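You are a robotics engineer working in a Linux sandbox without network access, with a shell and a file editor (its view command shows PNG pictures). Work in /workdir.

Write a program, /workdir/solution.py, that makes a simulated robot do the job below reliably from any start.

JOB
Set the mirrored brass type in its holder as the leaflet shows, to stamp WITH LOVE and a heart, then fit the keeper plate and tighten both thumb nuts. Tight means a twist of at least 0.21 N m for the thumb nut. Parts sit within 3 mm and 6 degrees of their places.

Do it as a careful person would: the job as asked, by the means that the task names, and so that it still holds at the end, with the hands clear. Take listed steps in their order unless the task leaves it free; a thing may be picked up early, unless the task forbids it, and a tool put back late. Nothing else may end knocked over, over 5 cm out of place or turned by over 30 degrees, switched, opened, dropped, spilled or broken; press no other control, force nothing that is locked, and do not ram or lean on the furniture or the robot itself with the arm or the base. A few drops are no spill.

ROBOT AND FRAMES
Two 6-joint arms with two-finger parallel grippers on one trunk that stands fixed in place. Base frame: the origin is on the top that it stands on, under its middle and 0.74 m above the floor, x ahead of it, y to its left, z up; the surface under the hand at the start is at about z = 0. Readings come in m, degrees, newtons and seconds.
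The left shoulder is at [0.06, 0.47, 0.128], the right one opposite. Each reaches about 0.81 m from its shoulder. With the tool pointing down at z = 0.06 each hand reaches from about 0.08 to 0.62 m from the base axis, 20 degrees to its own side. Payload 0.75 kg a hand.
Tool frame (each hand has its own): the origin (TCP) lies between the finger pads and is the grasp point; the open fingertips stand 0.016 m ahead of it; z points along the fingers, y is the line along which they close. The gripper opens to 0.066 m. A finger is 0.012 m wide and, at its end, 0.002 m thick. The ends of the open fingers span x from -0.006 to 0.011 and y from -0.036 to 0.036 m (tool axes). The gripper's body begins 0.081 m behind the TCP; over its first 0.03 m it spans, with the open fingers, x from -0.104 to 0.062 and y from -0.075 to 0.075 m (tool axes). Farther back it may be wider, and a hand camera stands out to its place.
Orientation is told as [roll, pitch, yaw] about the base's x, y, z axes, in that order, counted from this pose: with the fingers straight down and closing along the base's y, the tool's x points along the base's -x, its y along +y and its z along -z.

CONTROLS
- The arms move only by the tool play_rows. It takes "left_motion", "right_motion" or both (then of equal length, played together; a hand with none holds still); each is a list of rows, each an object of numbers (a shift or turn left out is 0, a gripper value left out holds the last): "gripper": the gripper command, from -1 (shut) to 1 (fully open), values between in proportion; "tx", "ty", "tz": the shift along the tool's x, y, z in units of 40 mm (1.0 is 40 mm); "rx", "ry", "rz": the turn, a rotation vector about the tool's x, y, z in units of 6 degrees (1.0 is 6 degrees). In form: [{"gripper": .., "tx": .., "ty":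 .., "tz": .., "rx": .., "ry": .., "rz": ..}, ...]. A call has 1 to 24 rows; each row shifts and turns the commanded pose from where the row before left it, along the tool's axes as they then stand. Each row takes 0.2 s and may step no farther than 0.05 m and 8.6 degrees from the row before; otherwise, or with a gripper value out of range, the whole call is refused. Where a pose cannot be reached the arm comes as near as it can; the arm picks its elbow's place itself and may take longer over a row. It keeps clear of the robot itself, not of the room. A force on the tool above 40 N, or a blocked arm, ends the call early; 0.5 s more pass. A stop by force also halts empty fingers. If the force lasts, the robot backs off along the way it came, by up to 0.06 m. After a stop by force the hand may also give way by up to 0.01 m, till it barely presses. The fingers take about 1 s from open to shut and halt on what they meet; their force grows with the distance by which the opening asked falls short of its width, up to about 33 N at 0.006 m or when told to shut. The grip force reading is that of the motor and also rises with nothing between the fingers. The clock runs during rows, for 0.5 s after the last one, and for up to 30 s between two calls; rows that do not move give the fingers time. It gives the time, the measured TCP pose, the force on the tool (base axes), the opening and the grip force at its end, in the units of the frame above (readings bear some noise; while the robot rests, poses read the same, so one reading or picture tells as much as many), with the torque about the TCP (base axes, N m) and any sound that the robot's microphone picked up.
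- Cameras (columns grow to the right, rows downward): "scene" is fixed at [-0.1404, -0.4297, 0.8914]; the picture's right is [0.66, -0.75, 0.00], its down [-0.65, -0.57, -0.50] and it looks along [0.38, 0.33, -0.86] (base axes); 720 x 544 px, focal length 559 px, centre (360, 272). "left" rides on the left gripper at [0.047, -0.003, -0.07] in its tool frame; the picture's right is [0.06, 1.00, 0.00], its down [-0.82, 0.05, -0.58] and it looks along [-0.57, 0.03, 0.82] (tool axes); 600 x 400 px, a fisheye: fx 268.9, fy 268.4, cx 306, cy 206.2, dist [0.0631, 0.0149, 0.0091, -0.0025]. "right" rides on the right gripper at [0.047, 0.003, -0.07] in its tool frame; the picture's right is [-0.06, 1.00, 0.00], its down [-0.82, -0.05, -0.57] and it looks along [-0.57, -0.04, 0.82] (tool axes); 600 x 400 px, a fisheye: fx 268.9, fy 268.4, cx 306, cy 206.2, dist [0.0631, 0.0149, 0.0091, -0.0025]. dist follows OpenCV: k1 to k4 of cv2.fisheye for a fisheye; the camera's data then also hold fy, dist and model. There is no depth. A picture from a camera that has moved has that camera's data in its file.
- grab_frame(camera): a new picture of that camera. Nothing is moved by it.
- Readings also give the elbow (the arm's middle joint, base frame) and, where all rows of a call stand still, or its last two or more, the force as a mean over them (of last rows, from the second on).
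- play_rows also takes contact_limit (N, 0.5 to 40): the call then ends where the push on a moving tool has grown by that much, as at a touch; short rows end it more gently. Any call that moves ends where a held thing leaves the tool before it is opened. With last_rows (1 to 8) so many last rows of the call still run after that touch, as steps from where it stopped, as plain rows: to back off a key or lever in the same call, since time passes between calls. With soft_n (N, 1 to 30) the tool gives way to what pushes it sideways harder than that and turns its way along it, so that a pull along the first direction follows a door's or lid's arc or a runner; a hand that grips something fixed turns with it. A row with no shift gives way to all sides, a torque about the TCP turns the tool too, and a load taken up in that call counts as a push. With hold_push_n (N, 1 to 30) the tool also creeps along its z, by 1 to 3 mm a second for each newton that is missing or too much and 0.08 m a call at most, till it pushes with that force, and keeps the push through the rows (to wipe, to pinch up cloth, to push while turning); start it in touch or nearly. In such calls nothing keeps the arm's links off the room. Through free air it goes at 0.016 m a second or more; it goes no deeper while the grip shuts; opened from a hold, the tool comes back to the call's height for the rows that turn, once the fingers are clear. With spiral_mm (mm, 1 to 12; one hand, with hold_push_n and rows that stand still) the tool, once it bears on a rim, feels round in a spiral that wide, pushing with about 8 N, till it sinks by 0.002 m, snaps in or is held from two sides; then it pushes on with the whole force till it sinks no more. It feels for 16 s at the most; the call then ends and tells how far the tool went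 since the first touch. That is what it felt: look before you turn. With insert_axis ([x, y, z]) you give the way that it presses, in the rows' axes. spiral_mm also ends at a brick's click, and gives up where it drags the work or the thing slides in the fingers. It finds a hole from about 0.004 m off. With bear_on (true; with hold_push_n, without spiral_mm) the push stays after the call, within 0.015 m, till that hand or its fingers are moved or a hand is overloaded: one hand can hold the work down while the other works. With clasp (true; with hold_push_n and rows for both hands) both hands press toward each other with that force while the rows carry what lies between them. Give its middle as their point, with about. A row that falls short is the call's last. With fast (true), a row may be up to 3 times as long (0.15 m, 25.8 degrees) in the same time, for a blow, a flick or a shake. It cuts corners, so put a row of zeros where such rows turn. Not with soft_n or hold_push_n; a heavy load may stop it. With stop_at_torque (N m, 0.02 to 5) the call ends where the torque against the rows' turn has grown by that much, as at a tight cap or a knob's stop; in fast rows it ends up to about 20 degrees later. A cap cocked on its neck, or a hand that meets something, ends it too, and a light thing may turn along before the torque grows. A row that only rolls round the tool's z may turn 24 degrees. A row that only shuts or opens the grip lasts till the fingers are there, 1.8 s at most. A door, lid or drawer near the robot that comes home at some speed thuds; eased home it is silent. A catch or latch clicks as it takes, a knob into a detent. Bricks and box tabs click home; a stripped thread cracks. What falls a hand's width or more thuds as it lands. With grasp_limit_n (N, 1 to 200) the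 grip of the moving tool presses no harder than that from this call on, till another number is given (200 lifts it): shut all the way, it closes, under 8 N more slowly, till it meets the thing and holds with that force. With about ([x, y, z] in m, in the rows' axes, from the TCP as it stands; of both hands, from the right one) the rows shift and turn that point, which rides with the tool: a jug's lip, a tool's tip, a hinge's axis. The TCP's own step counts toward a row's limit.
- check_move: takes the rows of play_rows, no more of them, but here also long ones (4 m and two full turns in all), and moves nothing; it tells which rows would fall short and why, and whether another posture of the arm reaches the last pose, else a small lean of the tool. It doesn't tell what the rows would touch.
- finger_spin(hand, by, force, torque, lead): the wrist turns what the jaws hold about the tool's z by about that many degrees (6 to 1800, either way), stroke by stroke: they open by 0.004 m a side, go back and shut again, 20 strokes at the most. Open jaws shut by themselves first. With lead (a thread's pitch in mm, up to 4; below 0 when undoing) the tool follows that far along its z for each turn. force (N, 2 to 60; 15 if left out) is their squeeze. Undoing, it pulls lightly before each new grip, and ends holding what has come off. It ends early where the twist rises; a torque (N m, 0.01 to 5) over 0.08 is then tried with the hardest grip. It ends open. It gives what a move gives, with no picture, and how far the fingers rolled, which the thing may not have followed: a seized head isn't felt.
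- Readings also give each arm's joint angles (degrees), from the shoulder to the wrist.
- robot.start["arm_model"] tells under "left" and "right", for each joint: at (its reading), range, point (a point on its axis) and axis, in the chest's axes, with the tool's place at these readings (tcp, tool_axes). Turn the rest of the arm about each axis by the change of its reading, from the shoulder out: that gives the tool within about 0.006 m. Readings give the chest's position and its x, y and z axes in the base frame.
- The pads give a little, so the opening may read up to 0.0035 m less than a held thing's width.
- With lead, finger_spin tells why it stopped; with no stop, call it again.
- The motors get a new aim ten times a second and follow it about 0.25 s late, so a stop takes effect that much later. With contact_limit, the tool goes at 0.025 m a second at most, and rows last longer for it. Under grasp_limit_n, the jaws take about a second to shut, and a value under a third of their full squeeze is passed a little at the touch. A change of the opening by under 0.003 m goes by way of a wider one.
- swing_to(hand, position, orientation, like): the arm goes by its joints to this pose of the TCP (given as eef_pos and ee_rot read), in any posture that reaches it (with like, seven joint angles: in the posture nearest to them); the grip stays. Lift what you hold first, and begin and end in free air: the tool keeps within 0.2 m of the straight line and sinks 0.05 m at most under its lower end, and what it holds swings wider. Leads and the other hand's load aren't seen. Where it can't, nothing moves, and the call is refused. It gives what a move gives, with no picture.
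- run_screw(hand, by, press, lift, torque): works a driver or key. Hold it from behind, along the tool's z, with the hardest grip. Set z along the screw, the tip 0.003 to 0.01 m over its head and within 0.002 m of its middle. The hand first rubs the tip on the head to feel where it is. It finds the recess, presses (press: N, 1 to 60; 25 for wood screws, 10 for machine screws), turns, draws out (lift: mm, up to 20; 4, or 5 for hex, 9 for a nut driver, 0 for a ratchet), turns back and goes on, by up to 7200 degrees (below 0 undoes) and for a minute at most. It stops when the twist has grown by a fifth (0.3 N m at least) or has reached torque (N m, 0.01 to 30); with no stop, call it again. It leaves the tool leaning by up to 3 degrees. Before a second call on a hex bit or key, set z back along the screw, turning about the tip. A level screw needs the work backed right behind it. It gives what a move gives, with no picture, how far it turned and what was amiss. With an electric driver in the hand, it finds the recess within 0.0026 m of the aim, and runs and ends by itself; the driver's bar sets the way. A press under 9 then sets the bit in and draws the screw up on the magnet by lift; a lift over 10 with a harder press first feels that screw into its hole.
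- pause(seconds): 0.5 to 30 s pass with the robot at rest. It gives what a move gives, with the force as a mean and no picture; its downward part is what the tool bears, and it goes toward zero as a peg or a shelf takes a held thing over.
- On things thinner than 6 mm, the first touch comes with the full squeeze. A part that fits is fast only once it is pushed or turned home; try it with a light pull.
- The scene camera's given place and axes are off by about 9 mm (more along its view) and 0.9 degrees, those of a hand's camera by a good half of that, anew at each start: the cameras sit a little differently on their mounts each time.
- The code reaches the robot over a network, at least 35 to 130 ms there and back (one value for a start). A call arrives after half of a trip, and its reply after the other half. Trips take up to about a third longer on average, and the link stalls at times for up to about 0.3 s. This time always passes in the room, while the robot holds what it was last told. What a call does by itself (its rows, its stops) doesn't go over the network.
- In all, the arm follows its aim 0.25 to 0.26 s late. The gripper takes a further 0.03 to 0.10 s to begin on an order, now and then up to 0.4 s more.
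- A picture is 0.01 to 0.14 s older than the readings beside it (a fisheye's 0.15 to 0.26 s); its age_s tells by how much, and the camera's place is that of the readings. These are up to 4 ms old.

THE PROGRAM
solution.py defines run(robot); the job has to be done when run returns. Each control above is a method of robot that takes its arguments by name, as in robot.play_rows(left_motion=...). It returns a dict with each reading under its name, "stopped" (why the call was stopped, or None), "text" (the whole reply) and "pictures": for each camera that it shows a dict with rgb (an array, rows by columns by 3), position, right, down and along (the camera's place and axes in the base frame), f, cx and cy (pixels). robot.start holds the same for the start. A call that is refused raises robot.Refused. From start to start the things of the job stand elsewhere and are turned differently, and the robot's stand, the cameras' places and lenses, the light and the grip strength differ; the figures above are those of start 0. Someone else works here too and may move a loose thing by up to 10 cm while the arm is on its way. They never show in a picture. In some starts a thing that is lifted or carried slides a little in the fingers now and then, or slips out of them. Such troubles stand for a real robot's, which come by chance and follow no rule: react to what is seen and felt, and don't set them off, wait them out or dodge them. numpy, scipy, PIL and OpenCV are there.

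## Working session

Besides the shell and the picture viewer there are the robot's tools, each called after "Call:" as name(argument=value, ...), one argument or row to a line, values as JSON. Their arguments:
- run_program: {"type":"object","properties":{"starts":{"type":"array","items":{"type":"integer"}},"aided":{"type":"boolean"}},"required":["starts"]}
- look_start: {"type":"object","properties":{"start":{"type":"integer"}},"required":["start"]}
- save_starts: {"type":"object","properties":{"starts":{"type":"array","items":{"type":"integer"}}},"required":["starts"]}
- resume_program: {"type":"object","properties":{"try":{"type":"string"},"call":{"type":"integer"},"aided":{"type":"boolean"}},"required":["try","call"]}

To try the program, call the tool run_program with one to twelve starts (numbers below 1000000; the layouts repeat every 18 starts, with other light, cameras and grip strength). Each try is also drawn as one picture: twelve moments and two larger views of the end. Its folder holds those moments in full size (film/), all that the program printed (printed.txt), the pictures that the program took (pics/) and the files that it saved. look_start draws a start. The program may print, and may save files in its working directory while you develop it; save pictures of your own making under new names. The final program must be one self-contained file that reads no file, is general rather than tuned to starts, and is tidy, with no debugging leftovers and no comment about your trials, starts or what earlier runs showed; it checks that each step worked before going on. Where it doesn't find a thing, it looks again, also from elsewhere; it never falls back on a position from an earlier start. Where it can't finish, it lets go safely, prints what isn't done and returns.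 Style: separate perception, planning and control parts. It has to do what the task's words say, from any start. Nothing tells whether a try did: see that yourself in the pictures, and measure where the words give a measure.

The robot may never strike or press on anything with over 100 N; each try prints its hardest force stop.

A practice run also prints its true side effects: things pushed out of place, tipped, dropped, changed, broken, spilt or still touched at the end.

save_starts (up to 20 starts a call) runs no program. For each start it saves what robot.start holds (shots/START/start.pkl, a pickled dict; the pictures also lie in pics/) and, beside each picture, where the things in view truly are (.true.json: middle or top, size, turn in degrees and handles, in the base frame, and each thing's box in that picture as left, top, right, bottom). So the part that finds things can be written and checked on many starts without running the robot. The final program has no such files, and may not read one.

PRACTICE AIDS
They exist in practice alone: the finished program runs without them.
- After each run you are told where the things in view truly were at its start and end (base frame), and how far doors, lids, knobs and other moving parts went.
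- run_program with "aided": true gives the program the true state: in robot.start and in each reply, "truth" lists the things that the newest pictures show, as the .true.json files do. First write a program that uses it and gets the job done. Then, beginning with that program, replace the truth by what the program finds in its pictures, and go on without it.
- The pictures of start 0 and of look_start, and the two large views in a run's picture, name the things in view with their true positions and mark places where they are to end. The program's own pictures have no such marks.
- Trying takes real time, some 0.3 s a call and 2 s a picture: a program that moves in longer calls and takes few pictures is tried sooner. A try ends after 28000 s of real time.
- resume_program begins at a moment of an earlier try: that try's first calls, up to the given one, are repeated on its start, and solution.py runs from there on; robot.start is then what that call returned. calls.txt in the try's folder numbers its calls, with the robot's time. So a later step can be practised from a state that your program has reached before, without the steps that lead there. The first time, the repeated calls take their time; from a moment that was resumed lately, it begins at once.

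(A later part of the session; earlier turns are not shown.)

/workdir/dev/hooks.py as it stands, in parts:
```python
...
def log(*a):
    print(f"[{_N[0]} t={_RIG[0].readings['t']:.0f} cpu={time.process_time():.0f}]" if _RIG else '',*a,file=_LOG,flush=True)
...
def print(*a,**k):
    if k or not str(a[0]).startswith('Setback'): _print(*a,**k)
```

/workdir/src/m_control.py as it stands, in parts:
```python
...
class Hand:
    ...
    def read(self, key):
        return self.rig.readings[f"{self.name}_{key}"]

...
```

```bash
cd /workdir; cat dev/m_l.py; cat dev/build.sh; grep -n "def \|^class " src/n_skills.py
```

```text
# stress test without the row: ways to lower a nut onto its stud
def _tr(rig):
    r=rig.robot.grab_frame(camera='scene'); _N[0]+=1
    tr=r.get('truth') or []; tr=tr['things'] if isinstance(tr,dict) else tr
    _DATA.setdefault('truth',{})[_N[0]]=tr
    return ' '.join(f"{_short(t['name'])[-6:][0].upper()}{np.round(np.array(t['centre'])*1e3).astype(int).tolist()}{t['yaw']:.0f}/{t['tilt']}".replace(', ',',') for t in tr if 'nut' in t['name'] or 'holder' in t['name'] or 'keeper' in t['name'])
_S=int(os.getcwd().split('start')[-1].split('_')[0]); _R=np.random.default_rng(_S); _TODO=[(_S//18+_S)%4,(_S//18+_S+1+_S//4%3)%4]
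_step2=Job.step
def _st2(self):
    log('TRUTH',_tr(self.rig)); _step2(self)
Job.step=_st2
def _keeper(self,hand,seat):
    world=self.world
    self.bring(hand, world.holder.pose @ shift(55 * MM, 0, 0) @ seat); self.line_up(hand,seat,(0,0,24),(1,1,2))
    spot=self.thread_on(hand,seat,[(0,0),(1,0),(-1,0),(0,1.5),(0,-1.5),(2,0),(-2,0),(0,3),(0,-3)],19,11)
    if spot and any(self.steer(hand, seat, (*spot, 1), step=3 * MM, touch=True)[2] < height for height in (4, 7)):
        world.fitted.append(world.keeper); return self.let_go(hand, world.holder.pose @ seat)
    raise Setback('keeper')
Job.fit_keeper=_keeper
_sn=Job.start_nut
def _n2(self,hand,seat):
    w=self.world
    for k in range(20):
        var=(k+_S)%4
        self.present_nut(hand,seat)
        inw=unit((apply(inverse(w.holder.pose),hand.linkage.shoulder)-seat[:3,3])[:2])
        a,b,c=[(0,0,0),(.6,.6,.6),(.3,.3,1.6),(.6,1,1.5)][var]
        self.line_up(hand,seat,(*a*inw,4),(.7,.7,2)); st=self.offset(hand,seat)
        r=self.steer(hand,seat,*([(*b*inw,0)] if var==2 else []),(*c*inw,-5.5),step=3*MM,touch=True); r2=r
        if r[2]>-2.5: r2=self.steer(hand,seat,(*(c*inw-r[:2]),-5.5),step=3*MM,touch=True)
        log('TRIAL',json.dumps([hand.name,var,inw.tolist(),st.tolist(),r.tolist(),r2.tolist()]))
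    _sn(self,hand,seat)
Job.start_nut=_n2
Job.tighten=lambda self,nut:self.world.tight.append(nut)
def run(robot):
    try:
        rig,world=_begin(robot); job=Job(rig,world); log('world',[(t.name,np.round(t.middle*1e3).astype(int).tolist(),round(tilt_of(t.pose[:3,2])/DEG)) for t in world.nuts])
        ROW.clear(); job.row_checks=0
        job.work(); job.leave(); log('END',job.undone(),_tr(rig)); print('END',job.undone()); _check(job)
    except Exception: log(traceback.format_exc()); print('EXC')
    _dump()
#!/bin/sh
# usage: build.sh [dev main]   (without: the final program, log lines stripped)
cd /workdir; if [ -n "$1" ]; then cat src/[a-y]_*.py dev/hooks.py dev/$1 > solution.py; else cat src/[a-y]_*.py | grep -v '^ *log(' > solution.py; fi; python3 -m py_compile solution.py && rm -rf __pycache__ && wc -l solution.py
16:class Missing(Setback):
19:    def __init__(self, thing, message):
24:def station(hand, place, yaw, pitch, roll):
30:def survey(rig, lift):
32:    def go(hand, view):
46:def around(point, reach):
50:class Handler:
53:    def __init__(self, rig, world):
57:    def park(self, hand):
62:    def go(self, hand, target):
72:    def hover(self, hand, tool):
86:    def look_at(self, point, count, distance, aim=0.25):
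92:    def approach(self, move):
104:    def grasp(self, move):
132:    def pick(self, move):
139:    def drag(self, hand, tool, way):
154:    def check_hold(self, hand):
161:    def measure_held(self, hand, picture):
170:    def bring(self, hand, where):
176:    def let_go(self, hand, where):
183:    def put_down(self, hand, where):
199:def slanted(seat, side, edge, height, angle):
205:class Fitter(Handler):
217:    def __init__(self, rig, world):
222:    def offset(self, hand, seat):
225:    def steer(self, hand, seat, *offsets, **options):
231:    def line_up(self, hand, seat, offset, within):
238:    def thread_on(self, hand, seat, spots, above, below):
245:    def find_holder(self):
249:    def present_block(self, hand, seat):
259:    def misread(self, hand, picture):
273:    def shift_home(self, hand, seat, lift):
283:    def set_block(self, hand, seat):
308:    def stands(self, block):
315:    def measure_row(self):
333:    def even_row(self):
359:    def find_keeper(self):
363:    def fit_keeper(self, hand, seat):
398:    def present_nut(self, hand, seat):
411:    def start_nut(self, hand, seat):
429:    def inspect_nut(self, nut):
439:    def find_nut(self, hand, nut, wrist):
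448:    def pinch_nut(self, hand, nut, aside=0.0):
461:    def stroke(self, hand, nut, wrist):
476:    def wind_back(self, hand, wrist):
482:    def back_off(self, hand, nut, first, last):
489:    def pull_tight(self, hand, nut):
500:    def tighten(self, nut):
```

```bash
cd /workdir; sed -n 195,560p src/n_skills.py
```

```text
            self.world.loose.append(thing)
        self.let_go(hand, where)


def slanted(seat, side, edge, height, angle):
    """The keeper tipped about one long edge of its window, which is so many millimetres aside and up."""
    return (shift(side * edge * MM, 0, RAIL_TOP + height * MM) @ pose(rot_y(side * angle * DEG))
            @ shift(-side * WINDOW_HALF, 0, -RAIL_TOP) @ seat)


class Fitter(Handler):
    """Fits things to the holder. Seats are poses in its frame; offsets from them are in millimetres."""

    # The keeper dips one edge of its window beside the row, lines the blocks up with it and levels out.
    COMB = (12.5, 32, 28), (12.5, 20, 28), (7, 19.5, 28), (7, 19.3, 14), (7.3, 19, 0)
    SPARE = np.array([0, 0.6])  # a block is set a little to the left, as the next one may push it back
    NUT_SPOTS = [(radius * math.cos(turn * 144 * DEG), radius * math.sin(turn * 144 * DEG))
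                 for radius, turns in ((0, 3), (1.2, 5), (0, 1), (2.3, 5)) for turn in range(turns)]
    NUT_OPENING = 38 * MM
    FLAT = 45 * DEG  # from one of the nut's eight flats to the next
    TIGHT = 0.29  # N m; this leaves the 0.21 N m wanted after the wrist's friction and the noise of the reading

    def __init__(self, rig, world):
        super().__init__(rig, world)
        self.row_checks = 0  # how often a check of the row is still to be tried
        self.nut_misses = 0  # how often a nut has missed the stud since one went on

    def offset(self, hand, seat):
        return ((inverse(self.world.holder.pose) @ hand.carried)[:3, 3] - seat[:3, 3]) / MM

    def steer(self, hand, seat, *offsets, **options):
        """Carries the held thing through offsets from its seat; gives the offset that it reaches."""
        hand.carry(*(self.world.holder.pose @ shift(*np.array(offset) * MM) @ seat for offset in offsets), **options)
        log('   steer', np.array(offsets[-1]), self.offset(hand, seat), step_between(self.world.holder.pose @ seat, hand.carried)[3:] / DEG, hand.read('contact_force')[2])
        return self.offset(hand, seat)

    def line_up(self, hand, seat, offset, within):
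        for slack in 1, 1, 1, 1.4, 2, 2.4:
            if (np.abs(self.steer(hand, seat, offset, step=6 * MM) - offset) < slack * np.array(within)).all():
                return
        hand.failed.append(self.world.holder.pose @ seat @ hand.held.tool)
        raise Setback(f"the {hand.name} arm does not get the {hand.held.thing.name} into line")

    def thread_on(self, hand, seat, spots, above, below):
        """Lowers the held thing at one spot after another till it goes down; gives that spot or None."""
        for spot in spots:
            if self.steer(hand, seat, (*spot, above), (*spot, below), step=3 * MM, touch=True)[2] < below + 3:
                return spot
        return None

    def find_holder(self):
        if not self.world.anchor_holder(self.look_at(self.world.holder.middle, 3, 0.17)):
            raise Missing(self.world.holder, "is not where it was")

    def present_block(self, hand, seat):
        """Carries the held block over a seat, and measures both it and the holder."""
        for again in False, True:
            if again:
                self.find_holder()
            picture = self.bring(hand, self.world.holder.pose @ seat)
            if self.world.examine_holder(picture, [hand.held.thing], wary=not again):
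                return picture
        raise Missing(self.world.holder, "is not where it was")

    def misread(self, hand, picture):
        """Reads the letter of the held block once more; true if it clearly is not as was thought."""
        block = hand.held.thing
        seen = copy.copy(block)
        lead = self.world.name_block(seen, [picture])
        facing = seen.pose[:3, 0] @ block.pose[:3, 0]
        log('  in hand', seen.name, round(lead, 2), round(facing, 2))
        if lead < 0.5 or seen.name == block.name and (facing > 0.7 or block.name in SYMMETRIC):
            return False
        change = inverse(block.pose) @ seen.pose
        block.name, block.pose, block.sure, self.origin = seen.name, seen.pose, False, self.origin @ change
        hand.held.tool = inverse(change) @ hand.held.tool
        return True

    def shift_home(self, hand, seat, lift):
        """Shifts a block that is held in the slot to its seat, lifted by so much, and lets it go."""
        aim = self.SPARE
        for within in 0.5, 0.6, 0.8, 1.0, 1.3:
            reached = self.steer(hand, seat, (*aim, lift), (*aim, -1), step=2 * MM, touch=True)[:2]
            if (np.abs(reached - self.SPARE) < (2 * within, within)).all():
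                break
            aim = aim - 0.4 * (reached - self.SPARE)
        self.let_go(hand, self.world.holder.pose @ shift(*reached * MM, 0) @ seat)

    def set_block(self, hand, seat):
        world, block = self.world, hand.held.thing
        picture = self.present_block(hand, shift(0, 8 * MM, 0) @ seat)
        if self.misread(hand, picture):
            raise Setback("the block in the hand is another, or turned another way, than it seemed")
        world.examine_row(picture, world.row[-1:])
        taken = world.seat(world.row[-1])[1, 3] + BLOCK_HALF if world.row else -SLOT_HALF
        least, most = (np.array([taken + BLOCK_HALF, SLOT_HALF - BLOCK_HALF]) - seat[1, 3]) / MM
        aside = min(least + 3, most - 1.5)
        self.row_checks = 2
        self.line_up(hand, seat, (0, least + 4, 40), (1.8, 1.6, 3))
        if self.steer(hand, seat, (0, least + 4, 22), (0, aside, 12), step=8 * MM)[2] > 18:
            raise Setback(f"something is in the way of the {block.name}")
        spots = [(x, aside + y) for x, y in ((0, 0), (0, 0), (1, 0), (-1, 0), (0, -1), (2, -1), (-2, -1), (0, -2))]
        if self.thread_on(hand, seat, spots, 11.5, 2.3) is None:
            raise Setback(f"the {block.name} does not go into the slot")
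        world.row.append(block)
        self.shift_home(hand, seat, 3.5)
        picture = hand.look()
        world.examine_holder(picture)
        unseen = world.examine_row(picture, world.row)
        log('  row', [b.name for b in unseen], *[f"{b.name}:{(world.seat(b)[:2,3]-slot_pose(i)[:2,3])*1e3}{(heading(world.seat(b)[:3,0])/DEG+90)%180-90:.0f}" for i, b in enumerate(world.row)])
        if len(world.row) < len(ROW) and not set(unseen) & set(world.row[-2:]) and abs(world.miss(block)) < 3 * MM:
            self.row_checks = 0

    def stands(self, block):
        """Looks from close by whether a block of the row stands where it is thought to."""
        pictures = self.look_at(block.middle, 2, 0.14)
        if block.shape is BLANK:
            return self.world.refit(block, pictures, (4, 2.5), 4 * MM)
        return any(not self.world.examine_row(picture, [block]) for picture in pictures)

    def measure_row(self):
        """Gives how far the letters miss their places. Blocks that are far off or have fallen count as loose."""
        world = self.world
        pictures = self.look_at(apply(world.holder.pose, (SLOT_FLOOR + GLYPH_TOP) * UP), 2, 0.14, 0.45)
        if not world.anchor_holder(pictures):
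            self.find_holder()
        misses = world.row_misses(pictures)
        for block in world.row[::-1]:
            if world.fitted or (block in misses or self.stands(block)) and abs(world.miss(block)) < 6 * MM:
                break
            log('  POPPED', block.name)
            misses.pop(block, None)
            world.loose.append(world.row.pop())
        if len(world.row) < len(ROW):
            world.take_stock(pictures, around(world.holder.middle, 0.09))
            log('  strays', [(t.name, np.round(apply(inverse(world.holder.pose), t.middle) * 1e3).astype(int).tolist(), round(tilt_of(t.pose[:3, 2]) / DEG)) for t in world.strays])
        return misses

    def even_row(self):
        """Checks the row; blocks that have been pushed along the slot are shifted back."""
        world = self.world
        for _ in range(3):
            misses = self.measure_row()
            worst = max(misses.values(), key=abs, default=0)
            if abs(worst) < 2.1 * MM or len(world.row) < len(ROW) and world.strays:
                return
            # The block that stands first in the way back takes the others along.
            block = (max if worst > 0 else min)((b for b in misses if misses[b] * np.sign(worst) > 1.3 * MM),
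                                                key=world.row.index)
            moves = Planner(world, self.hands, block, []).moves(block.pose, True)
            if not moves:
                break
            hand = moves[0].hand
            picture = self.hover(hand, block.pose @ moves[0].grip.tool)
            world.examine_holder(picture)
            world.examine_row(picture, [block])
            try:
                self.grasp(moves[0])
            except Missing:
                continue
            turn = pose(rot_z(0 if world.seat(block)[0, 0] > 0 else 180 * DEG))
            self.shift_home(hand, slot_pose(world.row.index(block)) @ turn, 0.5)
        print("The row could not be made even.")

    def find_keeper(self):
        if not self.world.examine_keeper(self.look_at(self.world.keeper.middle, 2, 0.17)):
            raise Missing(self.world.keeper, "is not where it was")

    def fit_keeper(self, hand, seat):
        world, self.row_checks = self.world, 2
        along = (world.seat(world.row[0])[1, 3] + world.seat(world.row[-1])[1, 3]) / 2 / MM
        room = Room(world, [world.keeper])
        side = max((1, -1), key=lambda side: room.ease(
            hand.eye, world.holder.pose @ slanted(seat, side, *self.COMB[1]) @ hand.held.tool))
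        for attempt, nudge in enumerate((0, 0, 1.2, -1.2, 0, 2.2, -2.2)):
            before = hand.held.tool
            pictures = [self.bring(hand, world.holder.pose @ shift(55 * MM, 0, 0) @ seat)]
            if abs(hand.held.tool[1, 2]) > math.sin(8 * DEG):
                break
            pictures.append(self.hover(hand, world.holder.pose @ raised(seat, 42 * MM) @ hand.held.tool))
            unseen = world.examine_row(pictures[0], world.examine_row(pictures[1], world.row))
            log('  row', [b.name for b in unseen], *[f"{b.name}:{(world.seat(b)[:2,3]-slot_pose(i)[:2,3])*1e3}" for i, b in enumerate(world.row)])
            if len(unseen) > 7:
                raise Missing(world.holder, "is not where it was")
            # An end of the keeper that was held up by the row has to go farther out.
            tipped = rotation_vector(seat @ before @ inverse(seat @ hand.held.tool))[0]
            log('  keeper', attempt, side, along, tipped / DEG)
            along += 1.3 * np.sign(tipped) if attempt and abs(tipped) > 1.2 * DEG else 0
            stages = [shift(0, (along + nudge) * MM, 0) @ slanted(seat, side, *stage) for stage in self.COMB]
            hand.carry(world.holder.pose @ raised(stages[0], 8 * MM))
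            self.line_up(hand, stages[0], (0, 0, 0), (1.5, 1.2, 2))
            hand.carry(*(world.holder.pose @ stage for stage in stages[1:]), step=3 * MM, touch=True)
            log('  combed', self.offset(hand, seat), hand.read('contact_force')[2])
            spots = [(x, y + (along + nudge) / 2) for x, y in ((0, 0), (1, 0), (-1, 0), (0, 1.2), (0, -1.2))]
            spot = self.thread_on(hand, seat, spots, 19, 11) if self.offset(hand, seat)[2] < 21.3 else None
            # The fingertips meet the rails before the keeper does.
            if spot and any(self.steer(hand, seat, (*spot, 1), step=3 * MM, touch=True)[2] < height
                            for height in (4, 7)):
                world.fitted.append(world.keeper)
                self.let_go(hand, world.holder.pose @ seat)
                return
        raise Setback("the keeper does not go over the row and the studs")

    def present_nut(self, hand, seat):
        """Holds the nut beside a stud, so that the camera sees both, and measures them."""
        world = self.world
        for again in False, True:
            if again:
                self.find_holder()
            picture = self.hover(hand, world.holder.pose @ seat @ hand.held.tool @ shift(-18 * MM, 0, 0))
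            if not self.measure_held(hand, picture) or tilt_of(-hand.held.tool[:3, 2]) > 20 * DEG:
                raise Setback("the nut sits askew in the fingers")
            if world.examine_stud(picture.without([hand.held.thing]), seat):
                return
        raise Setback("the stud is not to be seen")

    def start_nut(self, hand, seat):
        """Puts the held nut on a stud. It is measured at each try, as a miss may tip it in the fingers."""
        world, nut = self.world, hand.held.thing
        for _ in range(10):
            spot = self.NUT_SPOTS[self.nut_misses % len(self.NUT_SPOTS)]
            self.present_nut(hand, seat)
            self.line_up(hand, seat, (*spot, 4), (0.7, 0.7, 2))
            down = self.steer(hand, seat, (*spot, -5.5), step=3 * MM, touch=True)[2] < -2.5
            if down and self.measure_held(hand, hand.look()):
                miss = step_between(world.holder.pose @ seat, nut.pose)
                log('  sits', (inverse(world.holder.pose) @ nut.pose)[:3, 3] / MM - seat[:3, 3] / MM, miss[3:] / DEG, step_between(world.holder.pose @ seat @ hand.held.tool, nut.pose @ hand.held.tool)[:2] / MM, self.nut_misses)
                if length(miss[:2]) < 3.5 * MM and miss[2] < -2.5 * MM and length(miss[3:5]) < 8 * DEG:
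                    world.fitted.append(nut)
                    world.travel[nut], self.nut_misses = THREAD_LENGTH, 0
                    return self.let_go(hand, world.holder.pose @ seat)
            self.nut_misses += 1
        raise Setback("the nut does not go onto the stud")

    def inspect_nut(self, nut):
        """Looks from several sides at how a nut lies."""
        pictures = self.look_at(nut.middle, 3, 0.13)
        found, merit = search_nut(pictures, nut.middle, self.world.ground)
        log('  inspect', round(merit, 2), found and found.middle / MM, found and round(tilt_of(found.pose[:3, 2]) / DEG))
        if merit < 0.6:
            raise Missing(nut, "is not where it was")
        nut.pose, nut.sure = found.pose, True
        self.world.add_nut(nut)

    def find_nut(self, hand, nut, wrist):
        """Measures a nut from over its stud; false if it is not seen to sit square."""
        for again in False, True:
            if again:
                self.find_holder()
            if self.world.examine_nut(self.hover(hand, over_nut(hand.eye, self.world.on_stud(nut), wrist)), nut):
                return True
        return False

    def pinch_nut(self, hand, nut, aside=0.0):
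        """Shuts the fingers on a nut on its stud, with the wrist as it stands."""
        tool = over_nut(hand.eye, nut.pose, hand.joints[5]) @ shift(-aside, 0, 0)
        for _ in range(2):
            if length(hand.tool[:3, 3] - tool[:3, 3]) > 1.5 * MM:
                hand.move(tool, opening=self.NUT_OPENING, touch=True)
        hand.grip(0)
        log('  pinch', step_between(tool, hand.tool)[:3] / MM, round(hand.opening / MM, 1))
        width = hand.opening
        if abs(width - 25.5 * MM) > 3.5 * MM:
            hand.grip(self.NUT_OPENING)
            raise Missing(nut, "is not on its stud") if width < 10 * MM else Setback("the fingers miss the nut")

    def stroke(self, hand, nut, wrist):
        """Turns a nut till the wrist has an angle, slowly where it may come home; true if it gets firm."""
        self.pinch_nut(hand, nut)
        start = hand.joints[5]
        if wrist < start:
            firm = hand.roll(wrist - start, 12 * DEG)
        elif self.world.travel[nut] > THREAD * ((wrist - start) / (360 * DEG) + 0.7):
            firm = hand.roll(wrist - start, 20 * DEG, torque=0.2)
        else:
            firm = hand.roll(wrist - start, 4 * DEG, torque=0.1)
        self.world.run_down(nut, hand.joints[5] - start)
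        log('  stroke', firm, round((hand.joints[5] - start) / DEG), round(hand.twist, 2), round(hand.opening / MM, 1), round(self.world.travel[nut] / MM, 1))
        hand.grip(self.NUT_OPENING)
        return firm

    def wind_back(self, hand, wrist):
        """Rolls the open hand back to about this angle, so that it again faces two of the nut's flats."""
        flats = math.floor((hand.joints[5] - wrist) / self.FLAT + 0.2)
        if flats > 0:
            hand.roll(-flats * self.FLAT)

    def back_off(self, hand, nut, first, last):
        """Turns a nut backward till it leaves the thread, so that it can settle square on it."""
        turns = (THREAD_LENGTH - self.world.travel[nut]) / THREAD
        for _ in range(1 + math.ceil(turns * 360 * DEG / (last - first))):
            hand.roll(last - hand.joints[5])
            self.stroke(hand, nut, first)

    def pull_tight(self, hand, nut):
        """Turns a nut bit by bit with the middle of the pads; true once it has twice withstood enough."""
        self.pinch_nut(hand, nut, PAD[0, 3])
        twists = []
        while len(twists) < 20 and sum(twist > self.TIGHT for twist in twists) < 2 and hand.opening > 23 * MM:
            hand.roll(2.5 * DEG, rest=2)
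            twists.append(hand.twist)
        log('  pulled', np.array(twists), hand.opening / MM)
        hand.grip(self.NUT_OPENING)
        return sum(twist > self.TIGHT for twist in twists) >= 2

    def tighten(self, nut):
        """Runs a nut down stroke by stroke and pulls it tight."""
        world = self.world
        hand, first, last = plan_strokes(Room(world, world.fitted), self.hands, world.on_stud(nut))
        log('  strokes', hand.name, round(first / DEG), round(last / DEG))
        if not self.find_nut(hand, nut, first) and world.travel[nut] > THREAD_LENGTH / 2:
            self.inspect_nut(nut)
            if nut not in world.fitted:
                raise Setback("the nut does not sit on its stud")
            self.find_nut(hand, nut, first)
            self.back_off(hand, nut, first, last)
            self.find_nut(hand, nut, first)
        turns = max(world.travel[nut], 0) / THREAD + 2
        for _ in range(math.ceil(turns * 360 * DEG / (last - first))):
            self.wind_back(hand, first)
            if self.stroke(hand, nut, last):
                self.wind_back(hand, first)
                self.find_nut(hand, nut, hand.joints[5])
                if self.pull_tight(hand, nut):
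                    break
        else:
            self.inspect_nut(nut)
            raise Setback("the nut does not get tight")
        if world.travel[nut] > THREAD_LENGTH / 2:
            self.back_off(hand, nut, first, last)
            raise Setback("the nut jams above the keeper")
        world.tight.append(nut)
```

```bash
cd /workdir; cat > /tmp/s2.py <<'E'
import glob,json,re,numpy as np,collections
R=collections.defaultdict(list)
for f in sorted(glob.glob('runs/039_start*/log.txt')):
    L=open(f).read().splitlines()
    row=[]
    for l in L:
        if 'TRIAL' in l:
            d=json.loads(l[l.index('['):]); R[d[1]].append((f,d)); row.append(str(d[1])+('+' if d[4][2]<-2.5 else 'r' if d[5][2]<-2.5 else '-'))
    print(f,' '.join(row))
for v in sorted(R):
    a=np.array([d[4][2]<-2.5 for f,d in R[v]]); b=np.array([d[5][2]<-2.5 for f,d in R[v]])
    print(v,len(a),a.mean(),b.mean())
E
python3 /tmp/s2.py; grep -n "TRIAL\|stud" runs/039_start129/log.txt | cut -c1-200 | head -30
```

```text
39:[98 t=162 cpu=16]   stud 0.48 [ 0.48 -0.42  0.  ]
43:[101 t=166 cpu=16] TRIAL ["left", 1, [-0.39764101121206, 0.9175410760271002], [-0.8797249661486317, 0.7672418768805978, 2.040237456892607], [-0.23201453120449966, -0.13569746513962533, -4.319463676
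46:[104 t=170 cpu=17]   stud 0.33 [-0.48  0.42 -0.  ]
53:[110 t=177 cpu=17] TRIAL ["left", 2, [-0.3969220651539103, 0.9178523161100943], [-0.011513153814673993, -0.48244796105874344, 5.578803031140361], [0.08486756775555326, 0.22518003782322216, -4.28355
56:[113 t=180 cpu=17]   stud 0.34 [ 0.38 -0.24  0.  ]
61:[117 t=186 cpu=17] TRIAL ["left", 3, [-0.397821700034326, 0.9174627485497787], [-0.06592650860465232, 0.4521311910114789, 3.4252259065688793], [-0.3984353216034686, 0.5731540549964026, -2.939244419
64:[120 t=189 cpu=17]   stud 0.33 [-0.38  0.24 -0.  ]
68:[123 t=194 cpu=17] TRIAL ["left", 0, [-0.396920557834608, 0.9178529679436535], [-0.2690404126139412, -0.31692587289350316, 3.9583792517709977], [-0.09387621534889812, -0.6199210840981406, -4.390647
94:[159 t=252 cpu=19]   stud 0.5 [ 0.66  2.38 -0.01]
97:[161 t=256 cpu=19] TRIAL ["right", 1, [-0.3546955336165487, -0.9349818599456581], [-0.32089349416450363, -0.4911204332284369, 4.28287079637233], [-0.2381159604173122, -0.18004497913191864, -4.20939
100:[164 t=259 cpu=19]   stud 0.51 [-3.88 -2.4  -0.02]
104:[167 t=264 cpu=19] TRIAL ["right", 2, [-0.3442499451859872, -0.9388780406604242], [0.012548794933453511, 0.29735844300493586, 4.012794414260543], [-0.49496459877659826, -0.22583919183993828, -3.34
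107:[170 t=267 cpu=19]   stud 0.53 [-4.42 -3.05 -0.02]
112:[174 t=273 cpu=19] TRIAL ["right", 3, [-0.33336630823295443, -0.9427973825430219], [-0.46920174411937965, -1.1421127179058466, 3.7161343465426793], [-0.12987285812970928, -0.20125826372090205, -4.
115:[177 t=276 cpu=19]   stud 0.52 [-3.57 -2.85 -0.01]
121:[182 t=283 cpu=19] TRIAL ["right", 0, [-0.3259217934458921, -0.9453967339439004], [-0.4539386443047633, -0.12302620268353492, 3.857057076484871], [-0.31145627808101817, 0.17972835262566877, -4.333
124:[185 t=286 cpu=19]   stud 0.53 [-3.55 -2.87 -0.01]
130:[190 t=292 cpu=19] TRIAL ["right", 1, [-0.31858216322439054, -0.9478952501568861], [-0.016745469703371985, 0.13161318024623725, 3.985887062147121], [0.04648494019782179, 0.11148541018481117, -4.37
133:[193 t=296 cpu=19]   stud 0.51 [-3.18 -3.53 -0.01]
139:[198 t=302 cpu=19] TRIAL ["right", 2, [-0.3157520370685305, -0.9488417418525203], [0.004452103150892617, -0.4687543611785333, 3.116235505337822], [-0.18295596241330037, -0.6257284552418779, -4.269
142:[201 t=305 cpu=20]   stud 0.54 [-3.52 -2.91 -0.01]
148:[206 t=312 cpu=20] TRIAL ["right", 3, [-0.30860128894868766, -0.9511914867437544], [-0.3848561218018909, 0.07243301521166201, 4.434886710372448], [-0.11683128690703759, -0.19382386796260032, -4.54
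151:[209 t=315 cpu=20]   stud 0.5 [-4.31 -3.65 -0.02]
155:[212 t=320 cpu=20] TRIAL ["right", 0, [-0.3000612305342738, -0.9539199431423785], [-0.15905541529223632, -0.36394397114673793, 3.9020784487870523], [0.16127756627701273, 0.25058312708263475, -4.35
158:[215 t=323 cpu=20]   stud 0.53 [-1.16 -0.99 -0.  ]
162:[218 t=328 cpu=20] TRIAL ["right", 1, [-0.2977563927361599, -0.9546418860385438], [-0.0063784047945047995, -0.7529673285182059, 3.104284496935755], [-0.15721553042921665, -0.18371292890421997, -2.
165:[221 t=331 cpu=20]   stud 0.52 [-0.18  0.09 -0.  ]
171:[226 t=337 cpu=20] TRIAL ["right", 2, [-0.29641406297089173, -0.9550595286512592], [-0.13477550594670484, 0.3882905770042633, 4.593691800796148], [-0.2255519043950771, -0.1732957644681593, -4.2002
174:[229 t=341 cpu=20]   stud 0.49 [-4.   -3.16 -0.02]
177:[231 t=344 cpu=20] TRIAL ["right", 3, [-0.28732472044043883, -0.9578332344506647], [-0.6939804350309664, -0.06100406749665055, 4.30747372608134], [0.027636980446554826, 0.0520846247758916, -4.5585Traceback (most recent call last):
  File "/tmp/s2.py", line 8, in <module>
    d=json.loads(l[l.index('['):]); R[d[1]].append((f,d)); row.append(str(d[1])+('+' if d[4][2]<-2.5 else 'r' if d[5][2]<-2.5 else '-'))
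    return _default_decoder.decode(s)
           ~~~~~~~~~~~~~~~~~~~~~~~^^^
    obj, end = self.raw_decode(s, idx=_w(s, 0).end())
               ~~~~~~~~~~~~~~~^^^^^^^^^^^^^^^^^^^^^^^
    obj, end = self.scan_once(s, idx)
               ~~~~~~~~~~~~~~^^^^^^^^
json.decoder.JSONDecodeError: Expecting ',' delimiter: line 1 column 5 (char 4)
```

```bash
cd /workdir; sed -i "s/l\[l.index('\['):\]/l[l.index('TRIAL')+6:]/" /tmp/s2.py; python3 /tmp/s2.py; sed -n 94,115p runs/039_start129/log.txt | cut -c1-170
```

```text
runs/039_start126/log.txt 2+ 3+ 0+ 1+ 2+ 3+ 0+ 1+ 2+ 3r 0r 1+ 2+ 3+ 0r 1+ 2r 3+ 0+ 1+ 2+ 3+ 0- 1+ 2+ 3+
runs/039_start127/log.txt 3+ 0r 1+ 3+ 0+ 1+ 2+ 3+ 0- 1+ 2+ 3+ 0+ 1+ 2+ 3+ 0+ 1+ 2+ 3+ 0+ 1+ 2r 3+ 0+ 1+ 2+ 3- 0+ 1r 2+ 3+ 0+ 1+ 2- 3+ 0- 1+ 3- 3r 0r 1- 2+
runs/039_start129/log.txt 1+ 2+ 3+ 0+ 1+ 2+ 3+ 0+ 1+ 2+ 3+ 0+ 1+ 2+ 3+ 0+ 1+ 2+ 3+ 0+ 1+ 2+ 3+ 0+
runs/039_start132/log.txt 0+ 1+ 2+ 3+ 0+ 1+ 2+ 3+ 0+ 1+ 2+ 3+ 0+ 1+ 2+ 3+ 0+ 1+ 2+ 3+ 0+ 1+ 2+ 3- 0+ 1+ 2+ 3+ 0+ 1+ 2+ 3+ 0- 1+ 2+ 3+ 0+ 1+ 2+ 3+
runs/039_start133/log.txt 1+ 1+ 2r 3+ 0+ 1+ 2+ 3r 0+ 1r 2+ 3+ 0- 1+ 2+ 3+ 0r 1- 2+ 3+ 0-
runs/039_start136/log.txt 0+ 1+ 2+ 3+ 0+ 1+ 2+ 3+ 0+ 1+ 2+ 3+ 0+ 1r 2+ 3+ 0+ 1r 2+ 3r 0+ 1+ 2r 3+ 0r 1+ 2+ 3+ 0+ 1+ 2+ 3r 0- 1+ 2+ 3+ 0+ 1+ 2- 3+
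runs/039_start137/log.txt 1+ 1r 2r 3r 0+ 1+ 2+ 3r 0+ 1+ 2+ 3r 0+ 1r 2r 3+ 0+ 1+ 2+ 3r 0+
runs/039_start87/log.txt 3+ 0+ 1+ 2+ 3+ 0+ 1r 2+ 3+ 0+ 1+ 2r 3+ 0- 1- 2+ 3+ 0+ 1+ 2+ 3r 0+ 1+ 2- 3+ 0- 1+ 2+ 3+ 0+ 1+ 2- 3+ 0- 1+ 2- 3+ 0r 3+ 0+ 1+ 2+ 3+ 0- 1+ 2+ 3+ 0+ 1+ 2+ 3+ 0+ 1+ 2+ 3+ 0+ 1+ 2+
0 68 0.7352941176470589 0.8382352941176471
1 69 0.855072463768116 0.9565217391304348
2 66 0.8181818181818182 0.9242424242424242
3 70 0.8142857142857143 0.9571428571428572
[159 t=252 cpu=19]   stud 0.5 [ 0.66  2.38 -0.01]
[160 t=254 cpu=19]    steer [-0.21 -0.56  4.  ] [-0.32 -0.49  4.28] [-0.38 -0.02 -0.32] -1.2
[161 t=256 cpu=19]    steer [-0.21 -0.56 -5.5 ] [-0.24 -0.18 -4.21] [ 0.02 -0.39  0.15] 4.6
[161 t=256 cpu=19] TRIAL ["right", 1, [-0.3546955336165487, -0.9349818599456581], [-0.32089349416450363, -0.4911204332284369, 4.28287079637233], [-0.2381159604173122, -0.
[164 t=259 cpu=19]    nut held 1.35
[164 t=259 cpu=19]   held True [ 0.13 -0.11 -0.25 -0.24  0.42  0.  ]
[164 t=259 cpu=19]   stud 0.51 [-3.88 -2.4  -0.02]
[165 t=262 cpu=19]    steer [-0.1  -0.28  4.  ] [0.59 2.41 4.42] [-0.13 -0.15  0.04] -0.7
[166 t=262 cpu=19]    steer [-0.1  -0.28  4.  ] [0.01 0.3  4.01] [-0.13 -0.16  0.13] -0.5
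[167 t=264 cpu=19]    steer [-0.55 -1.5  -5.5 ] [-0.49 -0.23 -3.35] [ 0.8  -0.25 -0.5 ] 0.7
[167 t=264 cpu=19] TRIAL ["right", 2, [-0.3442499451859872, -0.9388780406604242], [0.012548794933453511, 0.29735844300493586, 4.012794414260543], [-0.49496459877659826, -
[170 t=267 cpu=19]    nut held 1.29
[170 t=267 cpu=19]   held True [-0.05 -0.04 -0.1  -0.46  0.21  0.  ]
[170 t=267 cpu=19]   stud 0.53 [-4.42 -3.05 -0.02]
[171 t=270 cpu=19]    steer [-0.2  -0.57  4.  ] [0.37 1.38 5.03] [0.05 0.03 0.02] -0.7
[172 t=271 cpu=19]    steer [-0.2  -0.57  4.  ] [-0.4   0.16  4.12] [0.05 0.03 0.01] -1.2
[173 t=271 cpu=19]    steer [-0.2  -0.57  4.  ] [-0.47 -1.14  3.72] [0.05 0.03 0.01] -0.7
[174 t=273 cpu=19]    steer [-0.5  -1.41 -5.5 ] [-0.13 -0.2  -4.37] [ 0.44 -0.34 -0.02] 1.7
[174 t=273 cpu=19] TRIAL ["right", 3, [-0.33336630823295443, -0.9427973825430219], [-0.46920174411937965, -1.1421127179058466, 3.7161343465426793], [-0.12987285812970928,
[177 t=276 cpu=19]    nut held 1.35
[177 t=276 cpu=19]   held True [ 0.13 -0.06 -0.36 -0.31  0.48  0.01]
[177 t=276 cpu=19]   stud 0.52 [-3.57 -2.85 -0.01]
```

```bash
cd /workdir; sed -n 1,196p src/n_skills.py
```

```text
# ======================================================================================
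# Control: handling things
# ======================================================================================

# Places (for the left hand), yaw, pitch and roll from which each hand looks over the table.
SURVEY = [((0.30, 0.32, 0.20), 0, 10, 0), ((0.35, 0.26, 0.16), 0, 0, 0), ((0.33, 0.08, 0.16), 0, 0, 0),
          ((0.21, 0.07, 0.15), 0, 10, 0), ((0.17, 0.24, 0.20), 0, 15, 0), ((0.26, 0.27, 0.16), 90, 0, 0),
          ((0.23, 0.04, 0.11), 90, 0, 0), ((0.26, 0.16, 0.14), -45, 0, 25), ((0.24, 0.10, 0.11), -90, 0, 0),
          ((0.24, 0.17, 0.15), -170, 0, 0), ((0.20, 0.27, 0.17), -90, 0, 0)]
PARKED = (0.24, 0.40, 0.20), 0, 0, 0
GIVE = 1 * MM  # by about this much the opening reads less than the width of what is held


class Missing(Setback):
    """A thing is not where it was thought to be."""

    def __init__(self, thing, message):
        super().__init__(f"the {thing.name or 'block'} {message}")
        self.thing = thing


def station(hand, place, yaw, pitch, roll):
    """A tool pose that is given for the left hand, mirrored for the right one."""
    return tool_pose(np.array(place) * [1, hand.side, 1], hand.side * yaw * DEG, pitch * DEG,
                     hand.side * roll * DEG)


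def survey(rig, lift):
    """Pictures of the whole table; the hands start high or parked, and end parked."""
    def go(hand, view):
        goal = hand.eye.joints(raised(station(hand, *view), lift))
        hand.follow(sweep(hand.eye, [hand.joints, goal], hand.skin), opening=FULL_OPENING, rest=1)

    pictures = []
    go(rig.hands[1], PARKED)
    for hand in rig.hands:
        for view in SURVEY:
            go(hand, view)
            pictures.append(hand.look())
        go(hand, PARKED)
    return pictures


def around(point, reach):
    return [(value - reach, value + reach) for value in point[:2]]


class Handler:
    """Takes things, carries them and puts them down, and keeps the world up to date."""

    def __init__(self, rig, world):
        self.rig, self.hands, self.world = rig, rig.hands, world
        self.origin = None  # the pose from which the last thing was taken

    def park(self, hand):
        target = station(hand, *PARKED)
        if length(hand.tool[:3, 3] - target[:3, 3]) > 30 * MM and not self.go(hand, target):
            raise Setback(f"there is no free way for the {hand.name} arm")

    def go(self, hand, target):
        """Takes a hand across the table; false if there is no free way."""
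        thing = hand.held and hand.held.thing
        hand.rise()
        route = plan_route(Room(self.world, [thing]), hand, target, hand.skin,
                           0.6 if thing is self.world.keeper else 1.0)
        if route:
            hand.follow(route, opening=None if thing else FULL_OPENING, rest=1)
        return bool(route)

    def hover(self, hand, tool):
        """Brings a hand over a tool pose and takes a picture there."""
        for other in self.hands:
            if other is not hand:
                self.park(other)
        target = lifted(tool, hand.skin)
        gone = self.go(hand, target)
        if gone and length(hand.tool[:3, 3] - target[:3, 3]) > 6 * MM:
            hand.move(target, rest=1)
        if not gone or length(hand.tool[:3, 3] - target[:3, 3]) > 6 * MM:
            hand.failed.append(tool)
            raise Setback(f"the {hand.name} arm does not get there")
        return hand.look()

    def look_at(self, point, count, distance, aim=0.25):
        views = plan_views(Room(self.world), self.hands, point, count, distance, aim)
        if not views:
            raise Setback("no camera can be brought to look there")
        return [self.hover(hand, tool) for hand, tool in sorted(views, key=lambda view: view[0].side)]

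    def approach(self, move):
        """Measures a thing from over it; gives the Move that fits what was seen, or None."""
        thing = move.grip.thing
        tool = thing.pose @ move.grip.tool
        picture = self.hover(move.hand, tool)
        confirmed, thing.confirmed = thing.confirmed, False
        if not self.world.examine(thing, picture) and not confirmed:
            move.hand.failed.append(tool)
            raise Missing(thing, "is not where it was")
        self.world.examine_around(thing, picture)
        return Planner(self.world, self.hands, thing, []).renew(move, tool)

    def grasp(self, move):
        """Comes down on a thing from over it and shuts the fingers on it."""
        hand, grip, thing = move.hand, move.grip, move.grip.thing
        tool = thing.pose @ grip.tool
        hand.failed.append(tool)
        hand.move(lifted(tool, hand.skin), opening=move.opening, rest=1)
        if move.opening < grip.width + 12 * MM:
            top = apply(thing.pose, thing.shape.corners())[..., 2].max()
            over = raised(tool, top + 8 * MM - apply(tool, FINGER)[:, 2].min())
            hand.move(over)
            if abs(step_between(over, hand.tool)[1]) > 0.7 * MM:
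                hand.move(over)
        hand.move(tool, touch=True)
        log('pick', thing.name, hand.name, f'ease {move.ease:.2f} open {move.opening*1e3:.0f} lean {tilt_of(-tool[:3,2])/DEG:.0f} err', step_between(tool, hand.tool)/([MM]*3+[DEG]*3))
        if hand.tool[2, 3] > tool[2, 3] + 2 * MM:
            hand.move(tool, touch=True)
        if hand.tool[2, 3] > tool[2, 3] + 5.5 * MM:
            raise Setback(f"the {hand.name} hand does not get down to the {thing.name or 'block'}")
        reached = inverse(thing.pose) @ hand.tool
        hand.grip(0)
        log('  width', f'{(hand.opening-grip.width)*1e3:.1f}', hand.read('gripper_force'))
        if abs(hand.opening + GIVE - grip.width) > (1.4 if thing.shape in (LETTER, BLANK) else 3) * MM:
            hand.grip(move.opening)
            raise Missing(thing, "is not between the fingers")
        x, _, z = step_between(grip.tool, reached)[:3]
        hand.held = Grip(thing, grip.tool @ shift(x, 0, z), grip.width, grip.square, 0)
        hand.failed.pop()

    def pick(self, move):
        self.grasp(move)
        self.origin = move.grip.thing.pose
        self.world.forget(move.grip.thing)
        move.hand.rise()
        self.check_hold(move.hand)

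    def drag(self, hand, tool, way):
        """Presses the shut fingertips on a thing and draws it along."""
        self.hover(hand, tool)
        hand.failed.append(tool)
        hand.grip(0)
        hand.move(raised(tool, 6 * MM))
        if length(hand.tool[:3, 3] - tool[:3, 3]) > 11 * MM:
            raise Setback(f"the {hand.name} arm does not get there")
        hand.move(raised(tool, -8 * MM), step=3 * MM, touch=True)
        pressing = raised(hand.tool, -4 * MM)
        log('  drag', hand.name, way / MM, step_between(tool, hand.tool)[:3] / MM, hand.read('contact_force'))
        hand.move(pressing, shift(*way) @ pressing, step=4 * MM, touch=True)
        log('  dragged', step_between(shift(*way) @ tool, hand.tool)[:3] / MM, hand.read('contact_force'))
        hand.rise()

    def check_hold(self, hand):
        thing = hand.held.thing
        thing.pose = hand.carried
        if hand.opening < hand.held.width - GIVE - 5 * MM:
            hand.held = None
            raise Missing(thing, "has slipped out")

    def measure_held(self, hand, picture):
        """Measures how the held thing sits in the fingers; false if it is not seen there."""
        self.check_hold(hand)
        thing = hand.held.thing
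        seen = examine_held(thing, picture)
        log('  held', seen, step_between(hand.held.tool, inverse(thing.pose) @ hand.tool)/([MM]*3+[DEG]*3))
        hand.held.tool = inverse(thing.pose) @ hand.tool
        return seen

    def bring(self, hand, where):
        """Carries the held thing over a pose and measures it there."""
        picture = self.hover(hand, where @ hand.held.tool)
        self.measure_held(hand, picture)
        return picture

    def let_go(self, hand, where):
        """Opens the fingers on a thing that has come to rest at a pose, and goes up."""
        grip = hand.held
        hand.grip(grip.width + RELEASE)
        hand.held, grip.thing.pose, grip.thing.views = None, where, []
        hand.rise()

    def put_down(self, hand, where):
        thing = hand.held.thing
        self.bring(hand, where)
        hand.carry(raised(where, 20 * MM), raised(where, 4 * MM))
        hand.carry(raised(where, -1 * MM), step=3 * MM, touch=True)
        if hand.carried[2, 3] > where[2, 3] + 1.5 * MM:
            hand.carry(raised(where, -2 * MM), step=3 * MM, touch=True)
        log('put', thing.name, where[:3, 3]/MM, step_between(where, hand.carried)/([MM]*3+[DEG]*3))
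        if hand.carried[2, 3] > where[2, 3] + 7 * MM:
            hand.failed.append(where @ hand.held.tool)
            raise Setback(f"something is in the way of the {thing.name or 'block'}")
        if thing is not self.world.keeper:
            self.world.loose.append(thing)
        self.let_go(hand, where)
```

```bash
cd /workdir; cat src/m_control.py
```

```text
# ======================================================================================
# Control: the arms
# ======================================================================================

class Rig:
    """The robot with its latest readings and its two hands."""

    def __init__(self, robot):
        self.robot, self.readings = robot, robot.start
        self.hands = [Hand(self, "left", 1), Hand(self, "right", -1)]

    def call(self, control, **arguments):
        try:
            reply = getattr(self.robot, control)(**arguments)
        except self.robot.Refused as refusal:
            raise Setback(f"{control} was refused: {refusal}") from refusal
        if "left_eef_pos" in reply:
            self.readings = reply
        return reply


class Hand:
    """One arm, moved by true poses.

    Friction lets each joint stand still while its command crosses a dead band. The hand keeps
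    track of how far the command lies from the middle of that band (the lead) and takes up the slack.
    """

    STILL = np.array([0.06, 0.08, 0.1, 0.1, 0.1, 0.1]) * DEG

    def __init__(self, rig, name, side):
        self.rig, self.name, self.side = rig, name, side
        self.linkage = Linkage(rig.readings, name)
        self.eye = Eye(self.linkage, rig.readings["pictures"][name], self.read_pose())
        self.lead = np.zeros(6)
        self.held = None  # the Grip on what the hand holds
        self.failed = []  # tool poses at which a grasp has failed

    def read(self, key):
        return self.rig.readings[f"{self.name}_{key}"]

    def read_pose(self):
        roll, pitch, yaw = np.array(self.read("ee_rot")) * DEG
        return tool_pose(self.read("eef_pos"), yaw, pitch, roll)

    @property
    def joints(self):
        return self.linkage.solve(self.read_pose())

    @property
    def tool(self):
        return self.eye.tool(self.joints)

    @property
    def opening(self):
        return self.read("gripper_width")

    @property
    def twist(self):
        """The torque, friction included, with which the wrist rolls clockwise."""
        return float(-self.read_pose()[:3, 2] @ self.read("ft_torque"))

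    @property
    def carried(self):
        """The pose of the thing that is held."""
        return self.tool @ inverse(self.held.tool)

    @property
    def skin(self):
        """Points on the fingers and on what they hold."""
        if self.held:
            return np.vstack([finger_skin(self.held.width), self.held.load])
        return finger_skin(FULL_OPENING)

    def look(self):
        data = self.rig.call("grab_frame", camera=self.name)["pictures"][self.name]
        picture = Picture(data["rgb"], self.eye, self.joints, self.opening)
        picture.cover_fingers()
        return picture

    def send(self, rows, **options):
        """Plays rows; false if the torque that was asked for has ended them."""
        for start in range(0, len(rows), 24):
            before = self.joints
            reply = self.rig.call("play_rows", **{f"{self.name}_motion": rows[start:start + 24]}, **options)
            self.lead = self.lead + before - self.joints  # what the hand grips may have pulled the arm along
            if reply["stopped"]:
                self.lead = np.zeros(6)
                if "stop_at_torque" in options and "torque" in reply["stopped"]:
                    return False
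                raise Setback(f"the {self.name} arm was stopped: {reply['stopped']}")
        return True

    def grip(self, opening):
        self.send([{"gripper": 2 * opening / FULL_OPENING - 1}])

    def roll(self, angle, step=24 * DEG, torque=None, rest=0):
        """Rolls the wrist alone, clockwise as seen from above; true if that torque has stopped it."""
        count = max(math.ceil(abs(angle) / step), 1)
        rows = [{"rz": float(angle / count / (6 * DEG))}] * count + [{}] * rest
        if not self.send(rows, **({"stop_at_torque": torque} if torque else {})):
            return True
        self.lead[5] = math.copysign(self.dead_band(self.joints)[1][5], angle)
        return False

    def dead_band(self, joints):
        """Middle and half width of each joint's dead band; the shoulder's grows with the reach."""
        upper, fore, _ = self.linkage.links
        reach = upper * math.sin(joints[1]) + fore * math.sin(joints[1] + joints[2]) - 0.45
        return (np.array([0, -3.4 * reach, 0, 0, 0, 0]) * DEG,
                np.array([0.3, 0.58 + 1.3 * reach, 0.4, 0.12, 0.13, 0.27]) * DEG)

    def follow(self, goals, opening=None, touch=False, rest=0):
        """Leads the joints through a list of goals; with touch, something may hold them back."""
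        first = self.joints
        at, side = first, np.zeros(6)
        commands = [first + self.dead_band(first)[0] + self.lead]
        for goal in goals:
            moves = np.abs(goal - at) > self.STILL
            side, at = np.where(moves, np.sign(goal - at), side), np.where(moves, goal, at)
            for joints in [first, goal] if len(commands) == 1 and len(goals) > 1 else [goal]:
                middle, band = self.dead_band(joints)
                commands.append(joints + middle + side * band)
        poses = [self.linkage.forward(command) for command in commands]
        poses[1:] = [part for a, b in zip(poses, poses[1:]) for part in divided(a, b, 0.13, 24 * DEG)]
        steps = [step_between(a, b) / ([40 * MM] * 3 + [6 * DEG] * 3) for a, b in zip(poses, poses[1:])]
        rows = [dict(zip(("tx", "ty", "tz", "rx", "ry", "rz"), map(float, step))) for step in steps]
        if opening is not None:
            rows[0]["gripper"] = 2 * opening / FULL_OPENING - 1
        self.send(rows + [{}] * rest, fast=any(length(s[:3]) > 1.24 or length(s[3:]) > 1.42 for s in steps))
        middle, band = self.dead_band(self.joints)
        self.lead = commands[-1] - middle - self.joints
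        if not touch:
            travel = np.abs(self.joints - first)
            driven = (side != 0) & (travel > self.STILL)
            surprise = np.where(driven, side * band, np.clip(self.lead, -band, band)) - self.lead
            self.lead += surprise * (1 if travel.max() > 12 * DEG or np.abs(surprise).max() > 0.9 * DEG else 0.5)

    def move(self, *targets, step=12 * MM, **options):
        """Goes through tool poses on straight lines."""
        poses = (self.tool,) + targets
        goals = [self.eye.joints(part) for a, b in zip(poses, poses[1:]) for part in divided(a, b, step, 8 * DEG)]
        self.follow(eased(self.joints, goals), **options)

    def carry(self, *targets, **options):
        """The same with poses of the thing that is held."""
        self.move(*(target @ self.held.tool for target in targets), **options)

    def rise(self):
        """Goes straight up to the height for travel."""
        target = lifted(self.tool, self.skin)
        if target[2, 3] > self.tool[2, 3] + 5 * MM:
            self.move(target, step=15 * MM, rest=1)
```

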